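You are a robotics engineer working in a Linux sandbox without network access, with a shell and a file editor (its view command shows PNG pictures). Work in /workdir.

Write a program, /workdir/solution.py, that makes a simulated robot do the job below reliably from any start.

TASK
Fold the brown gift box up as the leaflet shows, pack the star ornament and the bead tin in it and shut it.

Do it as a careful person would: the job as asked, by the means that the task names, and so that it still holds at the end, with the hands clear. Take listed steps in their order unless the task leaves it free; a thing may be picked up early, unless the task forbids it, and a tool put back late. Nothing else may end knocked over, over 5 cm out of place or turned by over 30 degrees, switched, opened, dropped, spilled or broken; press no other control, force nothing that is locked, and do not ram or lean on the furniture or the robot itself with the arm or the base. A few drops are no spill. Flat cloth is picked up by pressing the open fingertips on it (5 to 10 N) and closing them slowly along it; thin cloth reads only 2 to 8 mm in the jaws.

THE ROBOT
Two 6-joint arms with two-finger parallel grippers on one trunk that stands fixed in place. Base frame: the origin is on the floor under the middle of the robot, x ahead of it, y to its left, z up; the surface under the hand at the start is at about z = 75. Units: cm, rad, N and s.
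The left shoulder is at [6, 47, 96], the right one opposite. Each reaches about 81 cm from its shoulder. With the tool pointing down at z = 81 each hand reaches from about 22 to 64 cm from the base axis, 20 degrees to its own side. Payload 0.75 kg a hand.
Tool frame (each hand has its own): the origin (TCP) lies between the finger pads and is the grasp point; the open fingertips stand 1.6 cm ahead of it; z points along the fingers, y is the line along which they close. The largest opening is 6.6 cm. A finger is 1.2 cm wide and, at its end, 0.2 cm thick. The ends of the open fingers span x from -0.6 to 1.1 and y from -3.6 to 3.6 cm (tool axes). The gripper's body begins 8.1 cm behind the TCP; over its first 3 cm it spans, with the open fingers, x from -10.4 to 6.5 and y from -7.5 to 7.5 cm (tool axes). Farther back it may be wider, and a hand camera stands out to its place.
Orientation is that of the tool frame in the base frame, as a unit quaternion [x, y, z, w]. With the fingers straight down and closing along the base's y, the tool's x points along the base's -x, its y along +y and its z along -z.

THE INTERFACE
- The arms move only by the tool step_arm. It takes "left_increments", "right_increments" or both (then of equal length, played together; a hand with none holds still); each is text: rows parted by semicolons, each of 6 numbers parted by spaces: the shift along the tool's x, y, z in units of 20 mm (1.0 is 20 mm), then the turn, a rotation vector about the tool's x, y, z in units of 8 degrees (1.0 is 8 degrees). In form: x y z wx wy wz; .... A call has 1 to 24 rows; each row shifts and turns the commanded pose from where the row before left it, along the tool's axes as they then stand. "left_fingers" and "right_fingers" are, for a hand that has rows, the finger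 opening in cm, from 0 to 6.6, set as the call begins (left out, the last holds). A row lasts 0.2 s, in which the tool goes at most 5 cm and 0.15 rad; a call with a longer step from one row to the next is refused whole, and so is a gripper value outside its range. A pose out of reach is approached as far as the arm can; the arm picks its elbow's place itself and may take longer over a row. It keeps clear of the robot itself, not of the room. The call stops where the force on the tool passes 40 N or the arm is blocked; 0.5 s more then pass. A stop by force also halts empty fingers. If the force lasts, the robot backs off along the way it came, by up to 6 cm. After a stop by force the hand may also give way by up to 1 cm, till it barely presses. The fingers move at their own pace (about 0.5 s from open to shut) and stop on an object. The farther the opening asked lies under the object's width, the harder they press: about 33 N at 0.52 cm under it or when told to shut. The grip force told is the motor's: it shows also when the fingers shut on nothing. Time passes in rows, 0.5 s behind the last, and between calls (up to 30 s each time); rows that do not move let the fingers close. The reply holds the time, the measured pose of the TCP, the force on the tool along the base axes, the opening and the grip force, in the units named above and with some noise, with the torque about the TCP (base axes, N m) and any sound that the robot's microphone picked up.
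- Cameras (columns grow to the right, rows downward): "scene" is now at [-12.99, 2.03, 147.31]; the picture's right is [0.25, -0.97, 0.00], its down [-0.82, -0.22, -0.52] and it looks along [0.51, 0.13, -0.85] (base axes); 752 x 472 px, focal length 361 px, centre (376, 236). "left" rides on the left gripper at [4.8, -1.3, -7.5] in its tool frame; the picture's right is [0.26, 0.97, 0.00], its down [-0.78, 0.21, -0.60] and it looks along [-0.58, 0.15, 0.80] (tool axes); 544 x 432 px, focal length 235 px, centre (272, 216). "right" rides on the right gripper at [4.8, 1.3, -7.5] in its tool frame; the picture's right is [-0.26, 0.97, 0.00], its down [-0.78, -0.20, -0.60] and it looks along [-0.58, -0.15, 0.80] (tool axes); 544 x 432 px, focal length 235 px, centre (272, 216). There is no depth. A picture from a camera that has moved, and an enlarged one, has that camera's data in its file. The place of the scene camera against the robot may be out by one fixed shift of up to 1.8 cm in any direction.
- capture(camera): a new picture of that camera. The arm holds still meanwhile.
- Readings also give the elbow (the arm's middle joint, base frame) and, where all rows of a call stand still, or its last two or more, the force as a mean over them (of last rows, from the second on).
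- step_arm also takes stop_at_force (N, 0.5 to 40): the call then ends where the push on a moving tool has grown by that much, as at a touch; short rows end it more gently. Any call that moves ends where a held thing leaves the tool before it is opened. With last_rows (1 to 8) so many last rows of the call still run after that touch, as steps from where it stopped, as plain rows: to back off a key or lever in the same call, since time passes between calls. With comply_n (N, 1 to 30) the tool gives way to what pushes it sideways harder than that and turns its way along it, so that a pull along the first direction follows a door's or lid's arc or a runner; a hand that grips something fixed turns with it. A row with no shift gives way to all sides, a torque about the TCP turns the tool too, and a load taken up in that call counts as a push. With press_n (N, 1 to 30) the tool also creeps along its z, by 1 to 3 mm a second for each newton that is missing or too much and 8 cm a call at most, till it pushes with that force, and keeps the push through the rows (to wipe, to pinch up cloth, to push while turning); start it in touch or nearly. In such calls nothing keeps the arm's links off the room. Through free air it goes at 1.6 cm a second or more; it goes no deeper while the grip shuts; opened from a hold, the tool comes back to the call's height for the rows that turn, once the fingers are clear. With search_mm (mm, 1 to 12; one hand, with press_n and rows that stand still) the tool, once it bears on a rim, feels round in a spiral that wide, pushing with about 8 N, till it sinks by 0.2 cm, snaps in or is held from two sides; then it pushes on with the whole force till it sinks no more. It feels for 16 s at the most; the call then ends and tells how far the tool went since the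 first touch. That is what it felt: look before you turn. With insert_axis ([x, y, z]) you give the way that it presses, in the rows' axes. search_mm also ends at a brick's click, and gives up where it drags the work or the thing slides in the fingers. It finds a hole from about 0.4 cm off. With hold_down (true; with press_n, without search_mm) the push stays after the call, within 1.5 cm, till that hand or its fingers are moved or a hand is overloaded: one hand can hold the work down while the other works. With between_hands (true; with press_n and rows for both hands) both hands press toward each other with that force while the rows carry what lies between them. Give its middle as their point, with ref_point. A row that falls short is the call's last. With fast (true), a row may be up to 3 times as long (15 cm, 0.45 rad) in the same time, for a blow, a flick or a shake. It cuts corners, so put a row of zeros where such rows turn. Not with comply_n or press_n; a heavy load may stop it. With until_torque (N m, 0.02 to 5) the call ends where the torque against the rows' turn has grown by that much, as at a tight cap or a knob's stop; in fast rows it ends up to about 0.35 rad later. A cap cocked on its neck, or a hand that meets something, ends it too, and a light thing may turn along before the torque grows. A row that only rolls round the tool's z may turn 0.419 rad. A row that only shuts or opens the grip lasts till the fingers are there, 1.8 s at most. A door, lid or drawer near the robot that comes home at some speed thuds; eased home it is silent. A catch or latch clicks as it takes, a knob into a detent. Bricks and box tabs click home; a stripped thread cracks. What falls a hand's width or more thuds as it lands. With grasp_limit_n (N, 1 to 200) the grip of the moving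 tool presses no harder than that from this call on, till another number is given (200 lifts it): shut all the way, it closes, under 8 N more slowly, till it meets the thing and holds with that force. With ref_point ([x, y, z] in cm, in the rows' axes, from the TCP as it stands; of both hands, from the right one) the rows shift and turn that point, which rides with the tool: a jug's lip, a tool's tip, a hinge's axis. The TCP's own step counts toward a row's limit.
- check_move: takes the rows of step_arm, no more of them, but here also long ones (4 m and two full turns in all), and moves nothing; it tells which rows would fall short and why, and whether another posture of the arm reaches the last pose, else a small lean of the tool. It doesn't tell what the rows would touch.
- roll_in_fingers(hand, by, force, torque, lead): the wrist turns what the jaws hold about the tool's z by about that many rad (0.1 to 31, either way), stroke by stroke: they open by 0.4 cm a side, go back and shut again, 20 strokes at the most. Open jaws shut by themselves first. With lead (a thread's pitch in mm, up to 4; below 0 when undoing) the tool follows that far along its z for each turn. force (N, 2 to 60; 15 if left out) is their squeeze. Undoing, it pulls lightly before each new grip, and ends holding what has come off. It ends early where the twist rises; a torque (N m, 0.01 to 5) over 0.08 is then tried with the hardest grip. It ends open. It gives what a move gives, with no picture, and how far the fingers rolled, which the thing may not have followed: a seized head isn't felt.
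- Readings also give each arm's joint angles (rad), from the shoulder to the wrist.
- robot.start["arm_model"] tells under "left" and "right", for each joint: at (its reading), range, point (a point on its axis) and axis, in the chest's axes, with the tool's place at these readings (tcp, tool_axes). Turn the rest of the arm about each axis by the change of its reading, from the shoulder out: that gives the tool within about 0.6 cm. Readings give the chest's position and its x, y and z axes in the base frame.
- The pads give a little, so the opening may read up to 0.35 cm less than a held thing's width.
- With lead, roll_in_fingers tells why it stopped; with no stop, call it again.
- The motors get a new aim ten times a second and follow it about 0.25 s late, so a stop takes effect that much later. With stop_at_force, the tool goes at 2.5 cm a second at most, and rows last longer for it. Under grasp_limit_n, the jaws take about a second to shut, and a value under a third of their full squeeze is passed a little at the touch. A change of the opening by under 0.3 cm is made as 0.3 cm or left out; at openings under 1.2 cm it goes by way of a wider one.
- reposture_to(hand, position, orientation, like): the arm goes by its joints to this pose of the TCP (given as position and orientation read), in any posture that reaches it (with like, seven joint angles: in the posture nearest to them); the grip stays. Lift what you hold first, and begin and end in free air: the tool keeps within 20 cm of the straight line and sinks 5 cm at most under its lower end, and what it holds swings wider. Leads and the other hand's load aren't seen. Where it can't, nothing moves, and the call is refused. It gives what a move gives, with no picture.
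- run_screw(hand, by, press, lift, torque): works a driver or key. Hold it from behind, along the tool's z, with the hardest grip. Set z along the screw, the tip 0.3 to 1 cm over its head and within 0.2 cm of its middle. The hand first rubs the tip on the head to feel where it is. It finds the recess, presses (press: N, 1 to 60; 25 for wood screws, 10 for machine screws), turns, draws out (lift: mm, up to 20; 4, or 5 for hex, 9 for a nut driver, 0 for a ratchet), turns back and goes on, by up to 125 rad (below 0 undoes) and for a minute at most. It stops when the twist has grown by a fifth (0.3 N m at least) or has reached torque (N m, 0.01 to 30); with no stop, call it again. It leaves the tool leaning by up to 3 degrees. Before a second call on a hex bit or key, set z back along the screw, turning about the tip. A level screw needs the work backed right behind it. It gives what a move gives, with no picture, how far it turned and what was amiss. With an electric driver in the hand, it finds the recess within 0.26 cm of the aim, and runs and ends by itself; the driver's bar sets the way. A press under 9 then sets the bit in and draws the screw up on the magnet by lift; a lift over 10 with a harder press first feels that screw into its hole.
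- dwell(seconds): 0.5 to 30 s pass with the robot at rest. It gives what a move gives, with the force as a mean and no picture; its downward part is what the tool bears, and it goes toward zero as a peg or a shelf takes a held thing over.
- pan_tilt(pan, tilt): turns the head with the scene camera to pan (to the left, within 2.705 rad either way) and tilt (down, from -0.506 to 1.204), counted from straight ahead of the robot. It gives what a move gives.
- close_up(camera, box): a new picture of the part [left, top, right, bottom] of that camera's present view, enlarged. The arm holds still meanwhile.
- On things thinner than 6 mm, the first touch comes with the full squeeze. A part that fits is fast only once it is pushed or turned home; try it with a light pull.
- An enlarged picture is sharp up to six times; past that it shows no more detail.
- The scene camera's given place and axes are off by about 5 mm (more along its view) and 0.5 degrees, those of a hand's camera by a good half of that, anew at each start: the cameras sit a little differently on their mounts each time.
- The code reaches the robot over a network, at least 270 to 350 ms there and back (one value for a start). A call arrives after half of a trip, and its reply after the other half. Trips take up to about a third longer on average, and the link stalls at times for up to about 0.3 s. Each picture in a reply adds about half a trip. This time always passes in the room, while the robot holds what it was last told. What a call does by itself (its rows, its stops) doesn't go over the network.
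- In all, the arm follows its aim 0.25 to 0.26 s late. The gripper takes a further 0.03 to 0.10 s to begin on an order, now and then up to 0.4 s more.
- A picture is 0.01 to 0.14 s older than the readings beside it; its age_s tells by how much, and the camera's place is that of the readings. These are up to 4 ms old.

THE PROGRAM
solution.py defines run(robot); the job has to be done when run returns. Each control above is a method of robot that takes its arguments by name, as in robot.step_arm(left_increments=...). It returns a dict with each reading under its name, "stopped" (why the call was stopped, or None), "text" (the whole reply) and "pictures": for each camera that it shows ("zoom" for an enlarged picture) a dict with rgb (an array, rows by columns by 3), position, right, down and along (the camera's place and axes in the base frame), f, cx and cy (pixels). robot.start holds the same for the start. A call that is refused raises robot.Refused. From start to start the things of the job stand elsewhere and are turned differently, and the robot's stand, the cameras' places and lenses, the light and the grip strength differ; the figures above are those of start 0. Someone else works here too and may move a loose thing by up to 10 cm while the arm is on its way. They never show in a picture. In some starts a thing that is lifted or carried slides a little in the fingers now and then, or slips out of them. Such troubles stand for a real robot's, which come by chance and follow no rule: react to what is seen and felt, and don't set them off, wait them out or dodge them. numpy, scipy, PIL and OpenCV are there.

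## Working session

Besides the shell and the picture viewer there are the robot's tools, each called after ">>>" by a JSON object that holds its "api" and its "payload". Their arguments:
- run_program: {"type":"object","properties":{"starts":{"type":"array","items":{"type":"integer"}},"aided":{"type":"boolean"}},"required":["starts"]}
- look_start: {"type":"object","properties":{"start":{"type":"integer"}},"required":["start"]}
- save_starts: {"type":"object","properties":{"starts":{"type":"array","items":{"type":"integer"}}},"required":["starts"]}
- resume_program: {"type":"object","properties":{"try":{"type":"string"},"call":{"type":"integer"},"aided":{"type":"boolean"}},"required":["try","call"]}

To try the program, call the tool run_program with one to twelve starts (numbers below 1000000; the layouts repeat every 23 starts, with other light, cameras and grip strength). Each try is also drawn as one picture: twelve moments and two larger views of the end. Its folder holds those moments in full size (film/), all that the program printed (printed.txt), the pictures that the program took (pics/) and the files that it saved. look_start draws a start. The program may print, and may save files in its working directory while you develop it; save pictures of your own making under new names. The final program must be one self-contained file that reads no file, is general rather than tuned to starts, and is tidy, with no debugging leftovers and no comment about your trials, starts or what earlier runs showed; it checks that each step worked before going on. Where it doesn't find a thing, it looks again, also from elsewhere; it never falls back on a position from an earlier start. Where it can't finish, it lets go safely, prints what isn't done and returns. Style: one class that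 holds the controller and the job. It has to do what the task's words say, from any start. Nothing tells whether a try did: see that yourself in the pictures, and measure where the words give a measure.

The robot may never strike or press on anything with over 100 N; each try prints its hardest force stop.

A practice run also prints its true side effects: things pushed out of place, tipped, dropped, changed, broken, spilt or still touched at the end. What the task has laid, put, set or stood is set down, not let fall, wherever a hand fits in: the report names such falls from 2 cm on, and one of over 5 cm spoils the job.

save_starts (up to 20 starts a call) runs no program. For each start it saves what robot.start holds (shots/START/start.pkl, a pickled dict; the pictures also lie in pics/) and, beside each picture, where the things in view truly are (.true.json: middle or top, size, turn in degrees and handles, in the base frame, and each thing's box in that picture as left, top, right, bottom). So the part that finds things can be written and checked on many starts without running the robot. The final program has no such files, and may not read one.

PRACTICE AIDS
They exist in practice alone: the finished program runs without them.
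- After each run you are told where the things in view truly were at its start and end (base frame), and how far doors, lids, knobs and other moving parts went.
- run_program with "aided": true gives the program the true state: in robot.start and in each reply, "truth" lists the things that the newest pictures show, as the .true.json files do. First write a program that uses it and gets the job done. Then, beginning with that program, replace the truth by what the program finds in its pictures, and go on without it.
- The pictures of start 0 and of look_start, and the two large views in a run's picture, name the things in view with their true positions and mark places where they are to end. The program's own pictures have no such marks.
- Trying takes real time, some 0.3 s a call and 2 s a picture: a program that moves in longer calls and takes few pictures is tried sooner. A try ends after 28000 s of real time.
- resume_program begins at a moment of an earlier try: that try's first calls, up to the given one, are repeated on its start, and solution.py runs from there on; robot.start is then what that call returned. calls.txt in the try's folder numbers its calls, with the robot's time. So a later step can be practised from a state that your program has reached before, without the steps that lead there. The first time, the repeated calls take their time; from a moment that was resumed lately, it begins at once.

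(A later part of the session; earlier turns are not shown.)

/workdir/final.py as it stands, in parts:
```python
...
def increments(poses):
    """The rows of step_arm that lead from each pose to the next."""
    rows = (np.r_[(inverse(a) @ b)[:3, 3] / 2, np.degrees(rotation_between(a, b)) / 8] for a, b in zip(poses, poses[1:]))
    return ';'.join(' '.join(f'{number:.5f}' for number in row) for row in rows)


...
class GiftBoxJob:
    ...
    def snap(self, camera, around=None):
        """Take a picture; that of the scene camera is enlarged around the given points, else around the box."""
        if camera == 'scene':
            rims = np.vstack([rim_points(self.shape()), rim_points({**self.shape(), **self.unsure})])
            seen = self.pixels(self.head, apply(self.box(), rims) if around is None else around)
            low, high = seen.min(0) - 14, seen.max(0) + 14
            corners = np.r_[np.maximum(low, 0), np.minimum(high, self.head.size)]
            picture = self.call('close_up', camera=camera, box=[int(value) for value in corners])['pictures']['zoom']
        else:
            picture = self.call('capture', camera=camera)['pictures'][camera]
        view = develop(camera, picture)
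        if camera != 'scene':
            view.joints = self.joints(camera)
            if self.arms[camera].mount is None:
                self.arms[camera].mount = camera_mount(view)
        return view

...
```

View /tmp/ends107.png

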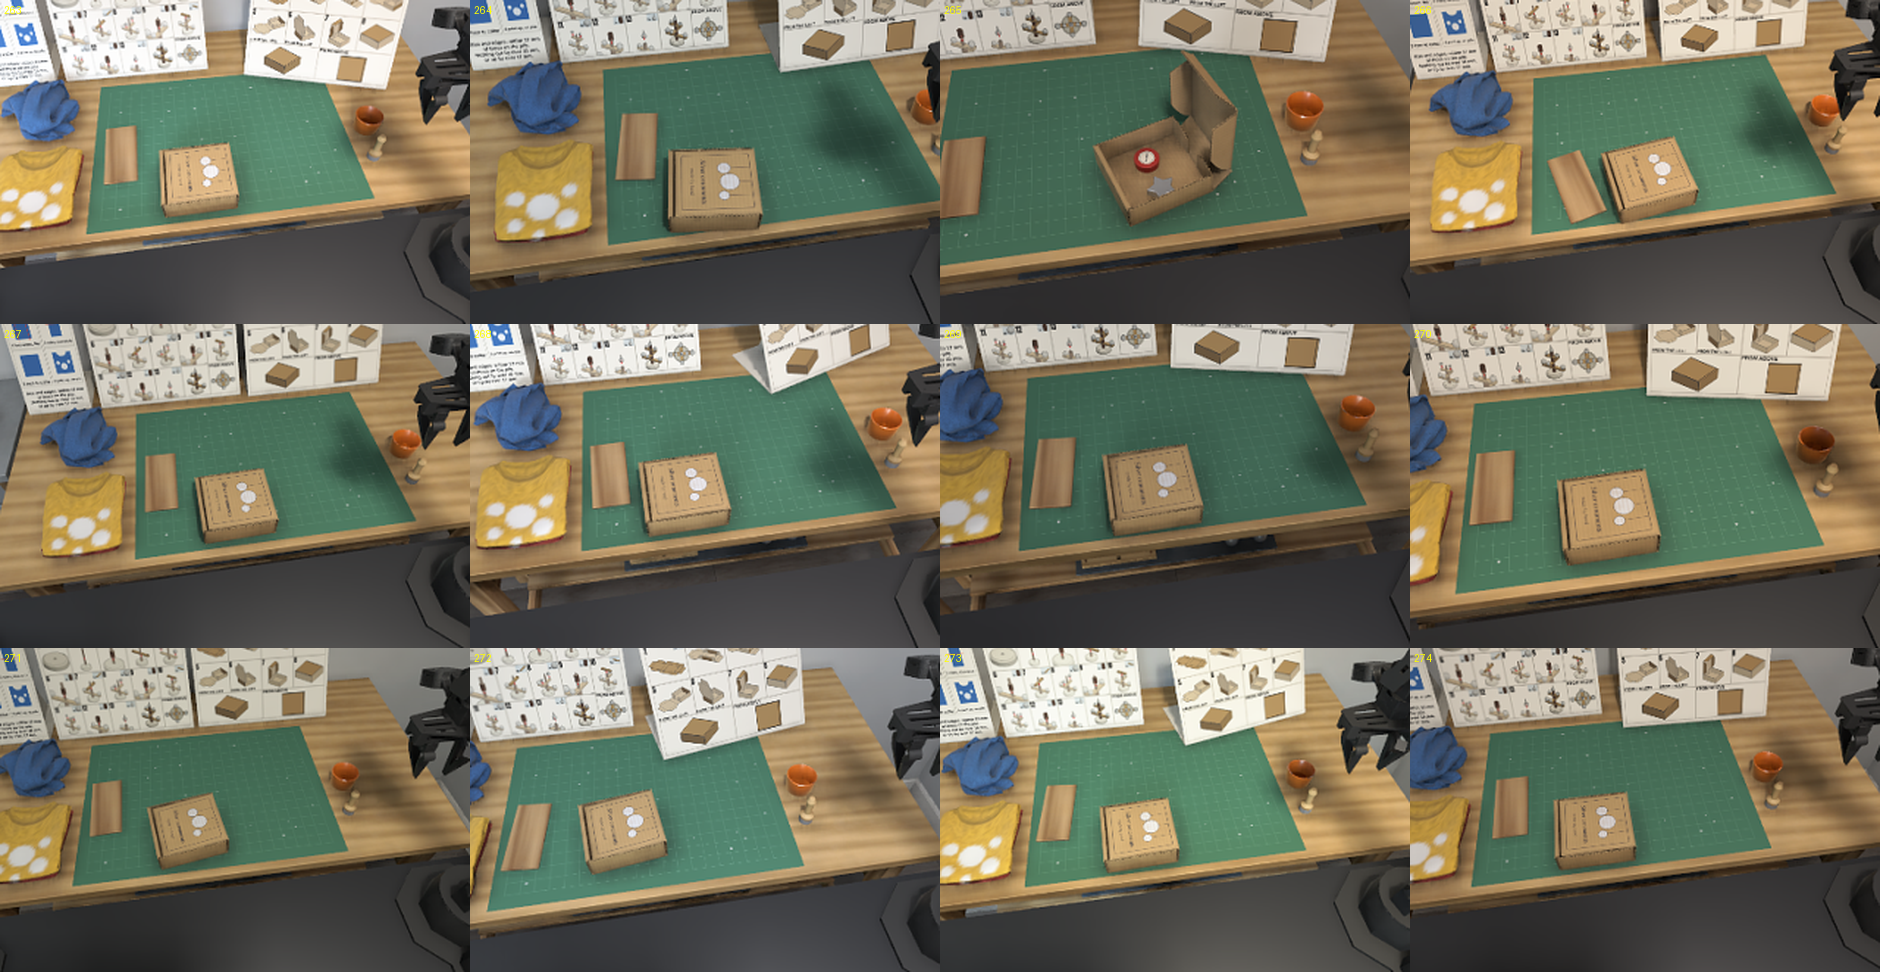

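```bash
cd /workdir && sed -n 1,420p src/f_job.py
```

```text
    # ------------------------------------------------------------------------ what the steps have in common

    def locked(self):
        return self.clicks > 0 and self.angle('front') > 80

    def attempt(self, aim, action, *arguments):
        try:
            action(*arguments)
        except RuntimeError as trouble:
            print(f'Trying to {aim}: {trouble}.')
            return False
        return True

    def let_go(self):
        for hand in self.engaged[::-1]:
            self.attempt('let go', self.withdraw, hand)

    def clear_away(self):
        for hand in HANDS * 2:
            self.attempt('clear away', self.park, hand)

    def review(self):
        """Let go, the hand that came last first, and look at the box from where the hands are and from above."""
        self.let_go()
        views = [self.snap(hand) for hand in HANDS if not self.parked(hand)]
        self.clear_away()
        view, stayed = self.look_down()
        if self.recognise([view] + views * stayed):
            return
        if self.locked():
            self.unsure.update(SPRUNG_OPEN)
            view, _ = self.look_down()
        else:
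            self.expect(self.shape())
        if not self.recognise([view]):
            raise RuntimeError('the box does not look as it should')

    def insist(self, goal, lack, step, tries):
        """Do a step till the pictures show that nothing is lacking; each near miss earns a little leniency."""
        leniency = 0
        for _ in range(tries):
            before, self.chosen = lack(), None
            if before <= leniency:
                return True
            leniency = min(leniency + 1.5, LENIENCY) if before < 10 else 0
            smooth = self.attempt(goal, step)
            self.review()
            if self.chosen and not (smooth and lack() < before - 4):
                self.blame(*self.chosen)
        return lack() <= LENIENCY

    def reach(self, way, tip, jaws, searching=False):
        """Bring a hand to where its work begins, and make sure that the box is still where it was."""
        self.withdraw(way.hand)
        self.arms[way.hand].flip = way.flip
        tool = self.tool_for(way.hand, tip)
        centres, radii = (part[:-2 * len(FINGER)] for part in arm_balls(way.hand, tool, jaws))
        if clearance(centres, radii, self.obstacles + [TABLE]) < -.7:
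            raise RuntimeError(f'there is no room for the {way.hand} hand')
        self.travel(way.hand, tool, jaws)
        views = [self.snap(way.hand)]
        if not self.engaged:
            view, stayed = self.look_down()
            if not stayed:
                raise RuntimeError('the box has moved')
            views.append(view)
        elif searching:
            views.append(self.snap('scene'))
        self.refit(views, searching)

    def take(self, way, grip, jaws=2.5, depth=2.1, thickness=(.1, .6)):
        """Clasp a panel; `grip` gives the tip frame by the estimate as it then stands."""
        self.reach(way, back_off(grip(), depth + 2.5), jaws)
        self.settle(way.hand, back_off(grip(), depth + .7))
        self.go(way.hand, grip(), pace=1.5)
        self.seize(way.hand, *thickness)

    def hold_front(self, way):
        """Each grip on the front wall works its tabs a little loose, so they are pressed home again from time to time."""
        if self.grips_left <= 0:
            (presser,), _ = self.choose(('press',))
            self.press_top(presser)
            self.park(presser.hand)
        self.grips_left -= 1
        self.take(way, lambda: front_grip(way), depth=3.6, thickness=(.55, 1.3))

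    def on_top(self, way):
        """A loaded finger drifts toward its shoulder, so it is set down on the farther part of the front wall's top."""
        return shift(y=-.18 * np.sign(apply(inverse(self.box()), [SHOULDER[way.hand]])[0, 1])) @ top_press(way)

    def press_top(self, way):
        spot = self.on_top(way)
        self.bear_on(way, spot, 32)
        self.pause(1.5)
        height = self.tip(way.hand, measured=True)[2, 3]
        self.go(way.hand, spot, above(spot, 1.5))
        if height < 4.7:
            self.stages['press', ].failures.append((self.state[PLACE].copy(), (way.index[0], 0)))
            raise RuntimeError('the finger has slipped off the front wall')
        self.grips_left = 4

    def bear_on(self, way, spot, force):
        self.reach(way, back_off(spot, 5), 0)
        self.settle(way.hand, above(spot, .8))
        self.go(way.hand, spot, (spot, down(force)), pace=1.2)

    def lift_off(self, hand, path, upright, jaws=None):
        """A slanting fingertip may stick in the card and lift the box with it; pressed down more upright, it comes free."""
        def free():
            return self.shows_lying(hand, 1.2) or self.shows_lying('scene', .25)

        self.go(hand, *path, jaws=jaws, free=True)
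        self.engaged.remove(hand)
        if not free():
            for force in (12, 16, 20):
                self.go(hand, above(upright, 1), upright, (upright, down(force)), pace=.6, wait=2)
                self.go(hand, upright, above(upright, 1.5), path[-1], pace=1)
                if free():
                    break
            raise RuntimeError('the box has come away with the finger')

    def overbend(self, hand, name, grip, top, rest):
        """Card springs back, so take a crease well past its place, let it set there and ease it back."""
        start = self.angle(name)
        top = next((angle for angle in range(top, top - 12, -2) if self.attainable(hand, self.tool_for(hand, grip(angle + 1)))), top)
        self.expect({name: rest})
        self.go(hand, *[grip(angle) for angle in np.linspace(start, top, 12)])
        self.pause(5)
        self.go(hand, *[grip(angle) for angle in np.linspace(top, rest + 2, 7)])

    def draw_lid(self, way, path, pull, seconds):
        """Lead the flap along a path with a pull away from the lid's hinge, and let the creases set at its end."""
        self.go(way.hand, *[(flap_grip(way, *angles), pull * face(90 - sum(angles[1:3]))) for angles in path], pace=2.2)
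        self.pause(seconds)

    # ------------------------------------------------------------------------ the steps

    def look_round(self):
        """Find the mat and the flat box, and learn from it how each arm's readings err."""
        for hand in HANDS:
            self.park(hand)
        self.locate()
        self.refit(self.look_down()[:1])
        self.survey()
        for hand in HANDS:
            view = self.overlook(hand, self.state[PLACE][:2])
            for spans in ((6, 6, 12), (1.5, 1.5, 4)):
                self.sight_box(view, spans)
            self.refit([view])
            self.park(hand)
        self.survey()
        self.plan()

    def overlook(self, hand, spot):
        """A picture of a spot on the table, taken by a hand from well above."""
        heading = np.degrees(np.arctan2(*(SHOULDER[hand][:2] - spot)[::-1]))
        poses = (shift(*spot, MAT_HEIGHT) @ rz(heading) @ shift(back, 0, 19) @ ry(back - 10) @ rz(180) @ DOWN
                 for back in range(10, 40, 4))
        self.travel(hand, next((pose for pose in poses if self.solve(hand, pose)[1] > 3), PARKED[hand]), WIDE)
        return self.snap(hand)

    def pinch(self, name, angle, way):
        """Break a crease of the flat card: one finger bears on this side of it, the other prises the edge up.

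        The card is thin, so each finger first feels how high it lands, which tells the roll that sets both down.
        """
        hand, rise, span = way.hand, LENGTHS[name] * sin(angle), LENGTHS[name] * cos(angle)
        jaws, press = span + 1.25, down(15 if angle > 6 else 20)

        def pivot(height, roll, opening=jaws):
            return astride(name, way, -.5, height, roll, -opening / 2)

        def touch(pose, finger):
            self.go(hand, pose, (pose, press), pace=.5, wait=1)
            return apply(self.tip(hand, True), [(0, finger, 0)])[0, 2] - TIP_HALF_WIDTH * abs(sin(way.lean))

        self.reach(way, pivot(rise + 3, 0), WIDE)
        self.settle(hand, pivot(rise + 1.3, -2), jaws=jaws)
        mat = touch(pivot(jaws * sin(7), -7), jaws / 2)
        card = touch(pivot(mat + CARD, 2), -jaws / 2)
        sag = (self.tip(hand, True) - self.tip(hand))[2, 1]
        level = np.clip(np.degrees((mat - card) / jaws - sag), -6, 1) - .2 + min(angle, 10) / 4
        self.go(hand, (pivot(card, level), press))
        self.expect({name: .5 * angle + 20})
        squeeze = dict(jaws=span - .9, grasp_limit_n=7 if angle < 2.5 else 11)
        self.go(hand, *[(pivot(card, level, jaws - closed), press) for closed in np.linspace(0, .85, 5)], wait=1, **squeeze)
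        caught, rolls = self.opening(hand), level + np.r_[np.linspace(.6, 3, 5), np.linspace(4.5, 24, 9), np.linspace(27.6, 43, 5)]
        if caught > span - .4:
            self.go(hand, *[(pivot(card + .004 * roll, roll, min(caught, span + .6)), press) for roll in rolls], **squeeze)
            self.pause(2.5)
        self.go(hand, above(self.tip(hand), 1.3), jaws=self.opening(hand), pace=.7)
        self.lift_off(hand, (above(self.tip(hand), .5), pivot(4.5, 0)), pivot(card, 3, WIDE), WIDE)
        if caught <= span - .4:
            raise RuntimeError('the finger has missed the edge')

    def gather(self, name, way):
        """Shut the jaws round a side that is partly up, so that it rises between them."""
        self.reach(way, astride(name, way, 2, 6), WIDE)
        hand, angle, length = way.hand, self.angle(name), LENGTHS[name]
        rise, span = length * sin(angle), length * cos(angle)
        foot = astride(name, way, -.4, .3, 0, -span / 2 - .55)
        self.settle(hand, above(foot, rise + .5), jaws=span + 1.1)
        self.go(hand, foot, (foot, down(6)), pace=.7)
        self.expect({name: 50})
        self.arms[hand].gripping = True
        self.go(hand, (astride(name, way, -.2, .3, 0, -span / 2), down(6)), jaws=0, grasp_limit_n=10, wait=3)
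        self.go(hand, *[astride(name, way, (length - rise / sin(a) / 2) * cos(a), .25 + .9 * (length * sin(a) - rise))
                        for a in np.linspace(angle, 90, 9)], jaws=0, grasp_limit_n=20, pace=.5, wait=2)
        self.seize(hand)

    def fold_side(self, name):
        angle, bending = self.angle(name), self.stages['bend', name]
        if angle < 22:
            return self.pinch(name, angle, *self.begin(('pinch', name)))
        if angle < 62:
            way, = self.begin(('pinch', name), bending.table.min(0))
            self.survey()
            self.gather(name, way)
            out = self.tip(way.hand, measured=True)[2, 3] - CARD / 2
            self.haul(way.hand, bending.table[(slice(None), *way.index)] + bending.later)
        else:
            (way,), out = self.begin(('bend', name)), 3.
            self.take(way, lambda: side_grip(name, way, self.angle(name)))
        self.expect({name: 80})
        self.go(way.hand, *[side_grip(name, way, angle, out) for angle in np.linspace(90, 130, 6)],
                (side_grip(name, way, SIDE_BEND, out), down(16)))
        self.pause(5)
        self.go(way.hand, *[side_grip(name, way, angle, out) for angle in np.linspace(130, 82, 7)])
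        self.haul(way.hand, bending.later)

    def fold_ear(self, name):
        side = PANELS[name].parent
        if self.locked():
            way, holder = self.begin(('ear again', name))
            self.hold_front(holder)
        else:
            way, holder = self.begin(('ear' if self.angle('front') < 10 else 'ear meanwhile', name))
            self.bear_on(holder, finger_on(holder), 8)
        self.take(way, lambda: ear_grip(name, way, self.angle(name), self.angle(side)))
        upright = max(86, self.angle(side))
        self.overbend(way.hand, name, lambda angle: ear_grip(name, way, angle, upright), EAR_BEND, 86)

    def loosen_inner(self):
        self.pinch('inner', self.angle(*ROLLED), *self.begin(('pinch', 'inner')))

    def curl_front(self):
        """Curl the inner wall over, then raise the front wall by it while the other hand keeps the base down."""
        raising = self.stages['raise', ]
        way, = self.begin(('curl',), raising.table.min(0))
        self.survey()
        self.take(way, lambda: inner_grip(way, [self.angle(name) for name in ROLLED]), 2.2, 1.9)
        self.expect(dict(top=15, inner=58))
        self.go(way.hand, *[inner_grip(way, angles) for angles in CURL[:3]], pace=1)
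        self.haul(way.hand, raising.table[(slice(None), *way.index)] + raising.later, .1)
        self.go(way.hand, *[(inner_grip(way, angles), down(3)) for angles in CURL[3:]], pace=1)
        self.expect(dict(zip(ROLLED, CURL[-1])))
        _, holder = self.choose(('raise',), held=way)[0]
        self.bear_on(holder, finger_on(holder), 12)
        self.expect(dict(front=26, top=3, inner=52))
        self.go(way.hand, *[(inner_grip(way, angles), 5 * face(angles[0])) for angles in RAISE], pace=1)
        self.pause(3.5)
        self.go(way.hand, inner_grip(way, (24, 10, 46)), pace=1)
        self.withdraw(way.hand)

    def push_front(self):
        """Push the front wall upright from below, so that its crease sets further."""
        way, holder = self.begin(('push',))
        self.bear_on(holder, finger_on(holder), 12)
        self.reach(way, above(front_push(way, max(self.angle('front') - 8, 9), 8.9), 3), 0)
        start = self.angle('front')
        under = max(start - 8, 9)
        self.settle(way.hand, front_push(way, under, 7.9), front_push(way, under, 5.9))
        self.expect(dict(front=49))
        self.go(way.hand, front_push(way, under), *[(front_push(way, angle), force * face(angle)) for angle, force
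                                                    in zip(np.linspace(start, 86, 8), (1, 4, 5, 5, 5, 5, 5, 5))], pace=1)
        self.pause(4)
        self.go(way.hand, (front_push(way, 70), 3 * face(70)), front_push(way, 55), front_push(way, 40), front_push(way, 40, 7.9))

    def stand_sides(self, way):
        """Hold both sides upright: the jaws bear on the back ears' sloping corners and squeeze them together."""
        self.reach(way, above(over_ears(way, self.shape()), 4), WIDE)
        corners, lean = over_ears(way, self.shape()), 92 - self.angle('left side', 'right side') / 2
        self.settle(way.hand, above(corners, .8))
        self.go(way.hand, corners, (corners, down(14)), pace=.4, wait=1)
        drift = 0
        for sink in 4.6 * np.radians(np.linspace(0, lean, int(max(lean, 0) / 3) + 2)[1:]):
            drift += .7 * (self.tip(way.hand, measured=True) - corners)[1, 3]
            self.go(way.hand, (shift(0, -drift, -sink) @ corners, down(14)), jaws=WIDE - 2 * sink, wait=2, grasp_limit_n=7)
        self.expect({'left side': 90, 'right side': 90})

    def press_tabs(self, way, presser):
        """One hand bears on the wall's top while the other slides down it in a light grip, which draws the inner wall along."""
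        spot, grip = above(self.on_top(presser), .2), self.tip(way.hand, measured=True)
        self.reach(presser, above(spot, 2.5), 0)
        self.settle(presser.hand, above(spot, .7))
        self.go(presser.hand, spot, (above(spot, -.4), down(15)), wait=1)
        self.arms[way.hand].holding = False
        self.go(way.hand, (grip, down(8)), jaws=self.opening(way.hand) - .12, wait=2)
        for force, depth in ((20, .4), (26, .8), (31, 1.1), (33, 1.4)):
            self.go_together({presser.hand: [(above(spot, -.4), down(force))] * 6, way.hand: [(above(grip, -depth), down(17))]}, pace=.15)
            if self.clicks:
                self.go(way.hand, self.tip(way.hand, measured=True))
                self.grip(way.hand, 2.5)
                return self.go(presser.hand, (above(spot, -.4), down(31)), wait=6)
        raise RuntimeError('the tabs have not clicked')

    def roll_front(self):
        """Roll the inner wall over the ears, squeeze it against the front wall and press its tabs home."""
        way, clamp, presser = self.begin(('roll',))
        self.stand_sides(clamp)
        rest = np.array([self.angle(name) for name in ROLLED])
        path = [(*np.maximum(step[:3], np.minimum(rest, (60, 40, 85))), *step[3:]) for step in ROLL]
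        self.reach(way, shift(0, 2.5, .5) @ rolling(way, *path[0]), path[0][4])
        self.settle(way.hand, shift(y=1.2) @ rolling(way, *path[0]))
        self.expect(dict(zip(ROLLED, ROLL[-1])))
        self.clicks = 0
        try:
            for step in path:
                *_, jaws, inward, downward = step
                self.go(way.hand, (rolling(way, *step), (0, -inward, -downward)), jaws=jaws, pace=1, swing=4, wait=3, grasp_limit_n=200)
            self.seize(way.hand, .55, 1.7)
            self.press_tabs(way, presser)
        finally:
            self.expect(dict(zip(ROLLED, (90, 90, 90) if self.clicks else (55, 30, 75))))
            if self.clicks:
                del self.unsure['top'], self.unsure['inner']
            else:
                self.withdraw(clamp.hand)
                self.unroll(way, path[::-2] + path[:1])

    def unroll(self, way, path):
        """An inner wall that has not locked springs against the jaws, so ease it out the way that it went in."""
        self.arms[way.hand].gripping = self.arms[way.hand].holding = False
        for step in path:
            self.go(way.hand, shift(y=.3) @ rolling(way, *step), jaws=max(step[4] + 1, self.opening(way.hand)), pace=1)
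        self.go(way.hand, shift(0, 2.5, .5) @ rolling(way, *path[-1]))

    def fold_front(self):
        """The hands work close to the back ears here, so these are looked at again each time."""
        ear = min(BACK_EARS, key=self.angle)
        try:
            if self.angle('front') < 16:
                self.curl_front()
            elif self.angle('front') < 42:
                self.push_front()
            elif self.angle(ear) < 77:
                self.fold_ear(ear)
            else:
                self.roll_front()
        finally:
            self.expect({name: self.angle(name) for name in BACK_EARS})

    def fold_back(self):
        """One hand tips the box so that the other can take the flap, and by it raises the back wall and creases the lid.

        The wall only follows while the lid is taut, which takes more of a pull once the lid's crease has given way.
        """
        way, holder = self.begin(('back',))
        hand, first, pull = way.hand, lowering(*map(self.angle, COVER)), 2 + min(self.angle('lid'), 42) / 6
        self.hold_front(holder)
        grip = self.tip(holder.hand)
        self.arms[hand].flip = way.flip
        self.travel(hand, self.tool_for(hand, back_off(flap_grip(way, *first[0]), 7)), 6.4)
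        self.expect(dict(back=41, lid=12, flap=0))
        try:
            self.go(holder.hand, *[tilted(tilt) @ grip for tilt in np.linspace(0, first[0][0], 6)], swing=4)
            self.settle(hand, back_off(flap_grip(way, *first[0]), 3.7))
            self.go(hand, flap_grip(way, *first[0]), pace=1.5)
            self.seize(hand)
            self.go_together({hand: [flap_grip(way, *angles) for angles in first],
                              holder.hand: [tilted(angles[0]) @ grip for angles in first]}, 9, 20)
        except RuntimeError:
            self.withdraw(hand)
            self.go(holder.hand, grip, swing=3)
            raise
        self.draw_lid(way, ERECT, pull, 4)
        self.draw_lid(way, CREASE_LID[:-1], 0, 4)
        self.go(hand, flap_grip(way, *CREASE_LID[-1]), pace=2.5)

    def fold_wing(self, name):
        way, holder = self.begin(('wing', name), task=wing_task(name, self.shape()))
        self.hold_front(holder)
        self.take(way, lambda: wing_grip(name, way, self.shape(), self.angle(name)), 3, 1.6)
        self.expect(dict(flap=-10))
        self.overbend(way.hand, name, lambda angle: wing_grip(name, way, self.shape(), angle), WING_BEND, 90)

    def fold_flap(self):
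        way, holder = self.begin(('flap',), task=flap_task(self.shape()))
        self.hold_front(holder)
        self.take(way, lambda: flap_grip(way, 0, *map(self.angle, COVER)), 3, 2.4)
        folding = flap_folding(self.shape())[1:]
        self.expect(dict(back=41, lid=13, flap=FLAP_REST))
        self.draw_lid(way, folding, 5, 4)
        self.draw_lid(way, LIFT_LID, 4, 2.5)
        self.swung = False
        self.go(way.hand, flap_grip(way, 0, 44, 12, 68), pace=2)

    def seek(self, name):
        """Look for a thing all over the mat: from the head, then in the box and round it with the hands."""
        self.survey()
        middle, spans = (*self.mat.mean(0), 0), np.ptp(self.mat, axis=0) / 2 + 4
        found = self.find_thing(name, self.snap('scene', grid(*(self.mat.T + (-5, 5)), [MAT_HEIGHT])), middle, spans)
        for hand, aside in (('left', 0), ('left', 20), ('right', -20)):
            if found is None:
                found = self.find_thing(name, self.overlook(hand, self.state[PLACE][:2] + (0, aside)), middle, spans)
                self.park(hand)
        if found is None:
            raise RuntimeError('it is not to be seen')
        self.things[name] = found
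        return lying(found.place, found.height)

    def spot(self, name):
        """Where a thing was last seen, in the box frame."""
        found = self.things.get(name)
        return apply(inverse(self.box()), [(*found.place[:2], 0)])[0, :2] if found else np.full(2, 99.)

    def unpacked(self, name):
        """What a thing lacks of being packed; one that has fallen into the box is worth two tries at setting it down."""
        return BARRED if np.abs(self.spot(name)).max() > 6 else 3 * (name not in self.set_down)
```

```bash
cd /workdir && sed -n 420,600p src/f_job.py
```

```text
        return BARRED if np.abs(self.spot(name)).max() > 6 else 3 * (name not in self.set_down)

    def pack(self, name):
        thing, pose = THINGS[name], self.seek(name)
        if not self.unpacked(name):
            return
        self.set_down.discard(name)
        effort = [self.strain(hand, self.state[None, PLACE], fetching(thing, inverse(self.box()) @ pose), self.bounds).min() for hand in HANDS]
        self.begin(('seat', name), np.array(effort)[:, None])
        other, seats = self.spot(*THINGS.keys() - {name}), np.vstack([thing.seat, grid((-3.5, 3.5), (-3.4, 3))])
        seat = seats[np.minimum(np.linalg.norm(seats - other, axis=1), 5.8).argmax()]
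        fetch = fetching(thing, inverse(self.box()) @ pose, seat, self.shape())
        costs = np.vstack([self.strain(hand, self.state[None, PLACE], fetch, self.bounds) for hand in HANDS])
        way = way_of(fetch, *np.unravel_index(costs.argmin(), costs.shape))
        place = self.pick_up(name, way)
        self.go(way.hand, *ferry(thing, way, place, seat, self.shape()), pace=2.2)
        self.settle(way.hand, seated(thing, way, seat, 1.4))
        self.seize(way.hand, *thing.width, force=15)
        self.go(way.hand, seated(thing, way, seat), (seated(thing, way, seat), down(4)), pace=.6)
        self.grip(way.hand, self.opening(way.hand) + 1.1)
        self.arms[way.hand].gripping = self.arms[way.hand].holding = False
        self.set_down.add(name)
        self.go(way.hand, above(self.tip(way.hand), 6), free=True)
        self.engaged.remove(way.hand)
        self.things[name] = self.find_thing(name, self.snap(way.hand), place_of(self.box() @ shift(*seat)), (4, 4))

    def pick_up(self, name, way):
        """Close in on a thing by the hand's own camera and lift it; gives the place that it had in the box frame."""
        thing, hand, found = THINGS[name], way.hand, self.things[name]

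        def pose():
            return inverse(self.box()) @ lying(found.place, found.height)

        grip = thing_grip(thing, way)
        self.reach(way, back_off(pose() @ grip, 7), WIDE)
        for _ in range(2):
            before, found = found, self.find_thing(name, self.snap(hand), found.place, (11, 11))
            if found is None or np.linalg.norm((found.place - before.place)[:2]) > 2.5:
                raise RuntimeError('it has moved')
            self.settle(hand, above(pose() @ grip, 2.6))
        for height in (0, 1.5):
            self.go(hand, above(pose() @ grip, height), pace=1.2)
            self.seize(hand, *thing.width, force=15)
        return place_of(pose())

    def steady_front(self, way):
        """Press the front wall's tabs fully home once more, then bear on it from where the lid will not come."""
        spot = front_press(way)
        self.press_top(way)
        self.settle(way.hand, above(spot, 1.5), above(spot, .8))
        self.go(way.hand, spot, (spot, down(12.5)), pace=1.2)
        return spot

    def tuck_flap(self, way, pusher, push):
        """One finger curls the flap in while the other draws the lid down after it.

        The pushing hand backs them and tells how far the box slides. A flap that lands on the wall is curled in further.
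        """
        self.reach(way, tucking(way, 'flap', 56, self.angle('flap'), 2.3, gap=3), TUCK_JAWS, searching=True)
        lid, flap = self.angle('lid'), self.angle('flap')
        self.expect(SPRUNG_OPEN)
        if not 45 < lid < 74:
            raise RuntimeError('the lid has not followed')
        self.settle(way.hand, tucking(way, 'flap', lid, flap, 2.3, gap=1))
        path = [(lid, angle, 2.3) for angle in np.linspace(flap, TUCK_BEND, 3)]
        path += [(angle, TUCK_BEND, (TUCK_JAWS * sin(angle + TUCK_SLOPE) - .19) / sin(TUCK_BEND))
                 for angle in (62, 68, 73, 77, 80) if angle > lid]
        squeeze = 0
        for lead in (.45, .85, 1.25):
            for step in path:
                aim, force = tucking(way, 'flap', *step), tuck_force(*step, flap) + down(2 * (step[0] > lid))
                for _ in range(3 if step[1] == TUCK_BEND else 1):
                    self.go_together({way.hand: [(shift(y=-squeeze) @ aim, force)],
                                      pusher.hand: [(shift(y=squeeze / 3) @ push[0], push[1] - (0, .8 * force[1], 0))]}, pace=.5)
                    ahead, high = (self.tip(way.hand, True) - aim)[1:3, 3]
                    short = lead + ahead - (self.tip(pusher.hand, True) - push[0])[1, 3]
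                    squeeze = np.clip(squeeze + .6 * short, 0, lead + .8)
                    if short < .25:
                        break
                if high > 1:
                    break
            if high < .25 + lead / 4:
                break
            path = path[-4:-3] + path[-4:]
        else:
            raise RuntimeError('the flap has caught on the front wall')
        self.go_together({way.hand: [(tucking(way, 'lid', 80, 0, 12.94, 60), down(2)), (tucking(way, 'lid', 81, 0, 12.94, 75), down(3))],
                          pusher.hand: [push]}, swing=3)
        self.press_lid(way)

    def press_lid(self, way):
        """One finger pushes the lid down till the other meets the front wall, so that it ends level."""
        self.unsure.update(SPRUNG_OPEN)
        self.expect(dict(back=90, lid=89, flap=90))
        level = tucking(way, 'lid', 90, 0, 12.7, 90)
        self.go(way.hand, (tucking(way, 'lid', 82, 0, 12.8, 90), down(2)), (level, down(3)), (level, down(12)), pace=.5, swing=3, wait=6)

    def reopen(self):
        """A lid that has come down with its flap outside stays there, so lift it by the flap till it springs open."""
        way, = self.begin(('reopen',), task=reopening_task(self.shape()))
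        self.take(way, lambda: flap_grip(way, 0, *map(self.angle, COVER)), 3, 2.4)
        path = [flap_grip(way, *angles) for angles in reopening(self.shape())]
        self.expect(dict(back=50, lid=40))
        self.go(way.hand, *path, pace=1.2)

    def shut(self):
        """Push the back wall upright and the lid over till the wings have entered, then tuck the flap in."""
        if self.angle('flap') < 50 or self.swung and self.angle('lid') > 30 and self.angle('back', 'lid') <= 165:
            return self.reopen() if self.angle('back', 'lid') > 135 else self.fold_flap()
        way, presser, tucker = self.begin(('shut',))
        if self.angle('back', 'lid') > 165:
            self.reach(tucker, tucking(tucker, 'lid', 70, 0, 12.8, 90), TUCK_JAWS)
            self.settle(tucker.hand, tucking(tucker, 'lid', self.angle('back', 'lid') - 93, 0, 12.8, 90))
            return self.press_lid(tucker)
        spot = self.steady_front(presser)

        def first():
            return self.angle('back'), self.angle('lid'), 11.5, max(17, self.angle('back', 'lid') - 32), 0

        self.reach(way, back_off(lid_push(way, *first(), gap=1.2), 2.5), SWING_JAWS)
        self.settle(way.hand, lid_push(way, *first(), gap=.8))
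        path = [first()] + [step for step in SWING if step[0] + step[1] > self.angle('back', 'lid') + 8]
        self.expect(dict(back=90, lid=55))
        self.swung = True
        steps = [(lid_push(way, *step), step[4] * face(-step[0] - step[1]) + down(step[4] / 4)) for step in path]
        try:
            for step in steps:
                self.go(way.hand, step, pace=.6)
                if (self.tip(way.hand, True) - step[0])[2, 3] > .8:
                    raise RuntimeError('the lid is stuck')
            push = steps[-1][0], steps[-1][1] - (0, 1.5, 0)
            self.go(way.hand, push)
            self.lift_off(presser.hand, (spot, shift(0, 3.7, 3) @ spot), spot @ rx(-18))
            del self.unsure['back']
            self.tuck_flap(tucker, way, push)
        finally:
            self.withdraw(tucker.hand)
            back = [lid_push(way, *step, gap=.6) for step in path[::-1]]
            self.go(way.hand, *[tip for tip in back if tip[1, 3] < self.tip(way.hand)[1, 3]], pace=1.2)

    # ------------------------------------------------------------------------ the job

    def goals(self):
        """The job in the leaflet's order: each goal with what it lacks, the step toward it and the tries it may take."""
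        def crease(name, way, least, step, tries=4):
            return f'fold the {name} {way}', lambda: least - self.angle(name), partial(step, name), tries

        def thing(name):
            return f'pack the {name}', partial(self.unpacked, name), partial(self.pack, name), 8

        return [*(crease(f'{side} side', 'up', 77, self.fold_side, 18) for side in SIDES),
                *(crease(f'{side} back ear', 'in', 82, self.fold_ear) for side in SIDES),
                ('loosen the inner wall', lambda: 24 - self.angle(*ROLLED), self.loosen_inner, 12),
                *(crease(f'{side} front ear', 'in', 82, self.fold_ear) for side in SIDES),
                ('fold the front up and roll it in', lambda: BARRED * (not self.locked()), self.fold_front, 9),
                *(crease(f'{side} back ear', 'clear of the back', 84, self.fold_ear) for side in SIDES),
                ('fold the back up', lambda: 33 - self.angle('back'), self.fold_back, 4),
                *(crease(f'{side} wing', 'in', 88, self.fold_wing) for side in SIDES),
                ('fold the flap in', lambda: max(57 - self.angle('flap'), 45 - self.angle('back', 'lid')), self.fold_flap, 4),
                *map(thing, THINGS),
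                ('shut the lid', lambda: max(176 - self.angle('back', 'lid'), 55 - self.angle('flap')), self.shut, 9)]

    def run(self):
        goals = self.goals()
        try:
            self.look_round()
            while goals and self.insist(*goals[0]):
                del goals[0]
        except Exception as trouble:
            print(f'Stopped: {trouble}.')
        self.let_go()
        self.clear_away()
        print('Not done: ' + '; '.join(goal[0] for goal in goals) if goals else 'The box is folded, packed and shut.')


def run(robot):
    GiftBoxJob(robot).run()
```

```bash
cd /workdir && awk '$2>1900' runs/107_start265/calls.txt | awk '{printf "%s:%s:%s ", $1,$2,$4} END{print ""}' | sed 's/step_arm/s/g; s/close_up/z/g; s/capture/c/g' | fold -w 220; ls runs/107_start265/pics | grep png | tail -90 | tr '\n' ' '
```

```text
856:1902.5:s 857:1904.2:s 858:1907.2:s 859:1908.5:s 860:1908.8:c 861:1909.4:c 862:1914.5:s 863:1914.8:z 864:1915.5:c 865:1916.2:z 866:1920.6:s 867:1921.0:c 868:1921.6:z 869:1922.3:c 870:1923.7:s 871:1924.9:s 872:1926.0:s
 873:1926.3:c 874:1927.6:s 875:1929.1:s 876:1932.4:s 877:1933.7:s 878:1936.1:s 879:1939.8:s 880:1941.1:s 881:1942.1:s 882:1943.2:s 883:1945.7:s 884:1947.4:s 885:1949.0:s 886:1950.3:s 887:1950.7:c 888:1951.3:c 889:1956.8:
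s 890:1957.2:z 891:1961.6:s 892:1962.0:c 893:1962.5:z 894:1964.2:s 895:1965.2:s 896:1966.3:s 897:1967.3:s 898:1969.6:s 899:1972.0:dwell 900:1974.3:s 901:1977.8:s 902:1979.0:s 903:1980.1:s 904:1981.2:s 905:1982.9:s 906:19
88.2:s 907:1988.5:c 908:1990.0:s 909:1991.1:s 910:1992.3:s 911:1993.4:s 912:1994.7:s 913:1997.6:s 914:1999.8:s 915:2001.5:s 916:2002.9:s 917:2004.2:s 918:2005.6:s 919:2006.7:s 920:2007.7:s 921:2008.8:s 922:2010.7:s 923:2
011.1:c 924:2014.6:s 925:2015.0:c 926:2015.5:z 927:2017.5:s 928:2018.5:s 929:2019.8:s 930:2021.3:s 931:2022.6:s 932:2024.3:s 933:2025.5:s 934:2026.8:s 935:2029.1:s 936:2030.2:s 937:2031.9:s 938:2033.2:s 939:2034.5:s 940:
2037.0:s 941:2038.1:s 942:2039.9:s 943:2041.2:s 944:2042.6:s 945:2045.2:s 946:2049.5:s 947:2051.2:s 948:2055.9:s 949:2057.4:s 950:2057.8:c 951:2058.3:c 952:2063.0:s 953:2068.1:s 954:2068.4:z 955:2069.1:z 956:2076.1:c 957
:2081.7:s 958:2082.1:c 959:2082.6:z 960:2084.0:s 961:2085.4:s 962:2087.2:s 963:2089.9:s 964:2091.8:s 965:2092.2:c 966:2097.1:s 967:2097.6:z 968:2102.5:s 969:2102.8:c 970:2103.4:z 971:2105.0:s 972:2106.1:s 973:2107.2:s 97
4:2108.3:s 975:2109.8:s 976:2111.5:s 977:2117.2:s 978:2119.2:s 979:2119.6:c 980:2120.9:s 981:2122.0:s 982:2123.1:s 983:2124.1:s 984:2125.6:s 985:2127.2:s 986:2132.1:s 987:2137.0:dwell 988:2139.9:s 989:2143.3:dwell 990:21
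45.1:s 991:2146.9:s 992:2149.4:s 993:2149.8:c 994:2150.3:c 995:2155.3:s 996:2161.0:s 997:2163.3:s 998:2163.6:z 999:2177.5:s 1000:2177.9:c 1001:2178.4:z 1002:2180.0:s 1003:2181.1:s 1004:2182.2:s 1005:2184.4:s 1006:2186.8:
dwell 1007:2189.1:s 1008:2192.6:s 1009:2193.7:s 1010:2194.8:s 1011:2196.4:s 1012:2202.0:s 1013:2202.3:c 1014:2203.6:s 1015:2204.9:s 1016:2207.8:s 1017:2210.1:s 1018:2211.8:s 1019:2213.2:s 1020:2214.5:s 1021:2215.9:s 1022
:2216.9:s 1023:2218.0:s 1024:2219.0:s 1025:2220.9:s 1026:2221.3:c 1027:2226.0:s 1028:2226.4:c 1029:2226.9:z 1030:2228.9:s 1031:2230.0:s 1032:2231.1:s 1033:2232.4:s 1034:2233.7:s 1035:2235.0:s 1036:2236.6:s 1037:2237.9:s 
1038:2239.2:s 1039:2241.5:s 1040:2242.7:s 1041:2244.3:s 1042:2245.6:s 1043:2246.9:s 1044:2249.3:s 1045:2250.3:s 1046:2252.1:s 1047:2253.3:s 1048:2254.6:s 1049:2256.3:s 1050:2261.2:s 1051:2262.8:s 1052:2263.2:c 1053:2263.
8:c 1054:2268.6:s 1055:2273.8:s 1056:2274.1:z 1057:2292.2:s 1058:2293.9:s 1059:2294.3:c 1060:2294.9:z 1061:2296.8:s 1062:2297.9:s 1063:2299.4:s 1064:2301.1:s 1065:2303.6:s 1066:2304.0:c 1067:2309.9:s 1068:2312.2:s 1069:2
312.6:z 1070:2313.2:z 1071:2320.1:s 1072:2321.8:s 1073:2322.2:c 1074:2322.7:z 1075:2324.6:s 1076:2325.7:s 1077:2326.8:s 1078:2327.9:s 1079:2329.5:s 1080:2331.1:s 1081:2333.0:s 1082:2333.3:c 1083:2339.2:s 1084:2340.9:s 10
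85:2341.3:z 1086:2341.9:z 1087:2348.6:s 1088:2350.7:s 1089:2351.0:c 1090:2351.6:z 1091:2354.0:s 1092:2355.0:s 1093:2356.1:s 1094:2357.2:s 1095:2358.7:s 1096:2360.3:s 1097:2362.2:s 1098:2362.6:c 1099:2368.5:s 1100:2370.6:
s 1101:2371.0:z 1102:2378.2:s 1103:2379.8:s 1104:2380.3:c 1105:2380.8:z 1106:2383.3:s 1107:2384.4:s 1108:2385.5:s 1109:2386.6:s 1110:2388.1:s 1111:2389.8:s 1112:2391.6:s 1113:2392.0:c 1114:2398.0:s 1115:2399.7:s 1116:240
0.1:z 1117:2400.7:z 1118:2402.0:z 1119:2408.8:s 1120:2410.8:s 1121:2411.2:c 1122:2411.8:z 1123:2413.7:s 1124:2414.7:s 1125:2415.8:s 1126:2416.9:s 1127:2418.6:s 1128:2420.3:s 1129:2422.2:s 1130:2422.5:c 1131:2428.5:s 1132
:2430.7:s 1133:2431.1:z 1134:2431.7:z 
575_zoom.png 583_left.png 592_left.png 593_right.png 596_zoom.png 599_right.png 600_zoom.png 610_left.png 629_right.png 647_left.png 648_right.png 654_zoom.png 655_scene.png 657_left.png 658_zoom.png 666_left.png 668_zoom.png 670_right.png 671_zoom.png 680_left.png 698_right.png 711_left.png 712_right.png 717_zoom.png 719_left.png 720_zoom.png 732_left.png 733_zoom.png 756_left.png 757_right.png 760_zoom.png 761_scene.png 763_left.png 764_zoom.png 772_left.png 774_zoom.png 776_left.png 777_zoom.png 785_right.png 797_left.png 798_right.png 802_zoom.png 804_left.png 805_zoom.png 813_right.png 823_left.png 824_right.png 827_zoom.png 828_scene.png 830_left.png 831_zoom.png 840_left.png 841_zoom.png 847_left.png 850_zoom.png 852_left.png 853_zoom.png 859_right.png 871_left.png 872_right.png 876_zoom.png 877_scene.png 878_zoom.png 879_scene.png 881_left.png 882_zoom.png 891_left.png 893_zoom.png 895_left.png 896_zoom.png 897_left.png 901_left.png 916_left.png 917_left.png 919_zoom.png 920_scene.png 921_zoom.png 923_left.png 924_zoom.png 925_left.png 929_left.png 943_left.png 944_left.png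 946_zoom.png 948_left.png 949_zoom.png 963_right.png 979_left.png 981_left.png 982_zoom.png 
```

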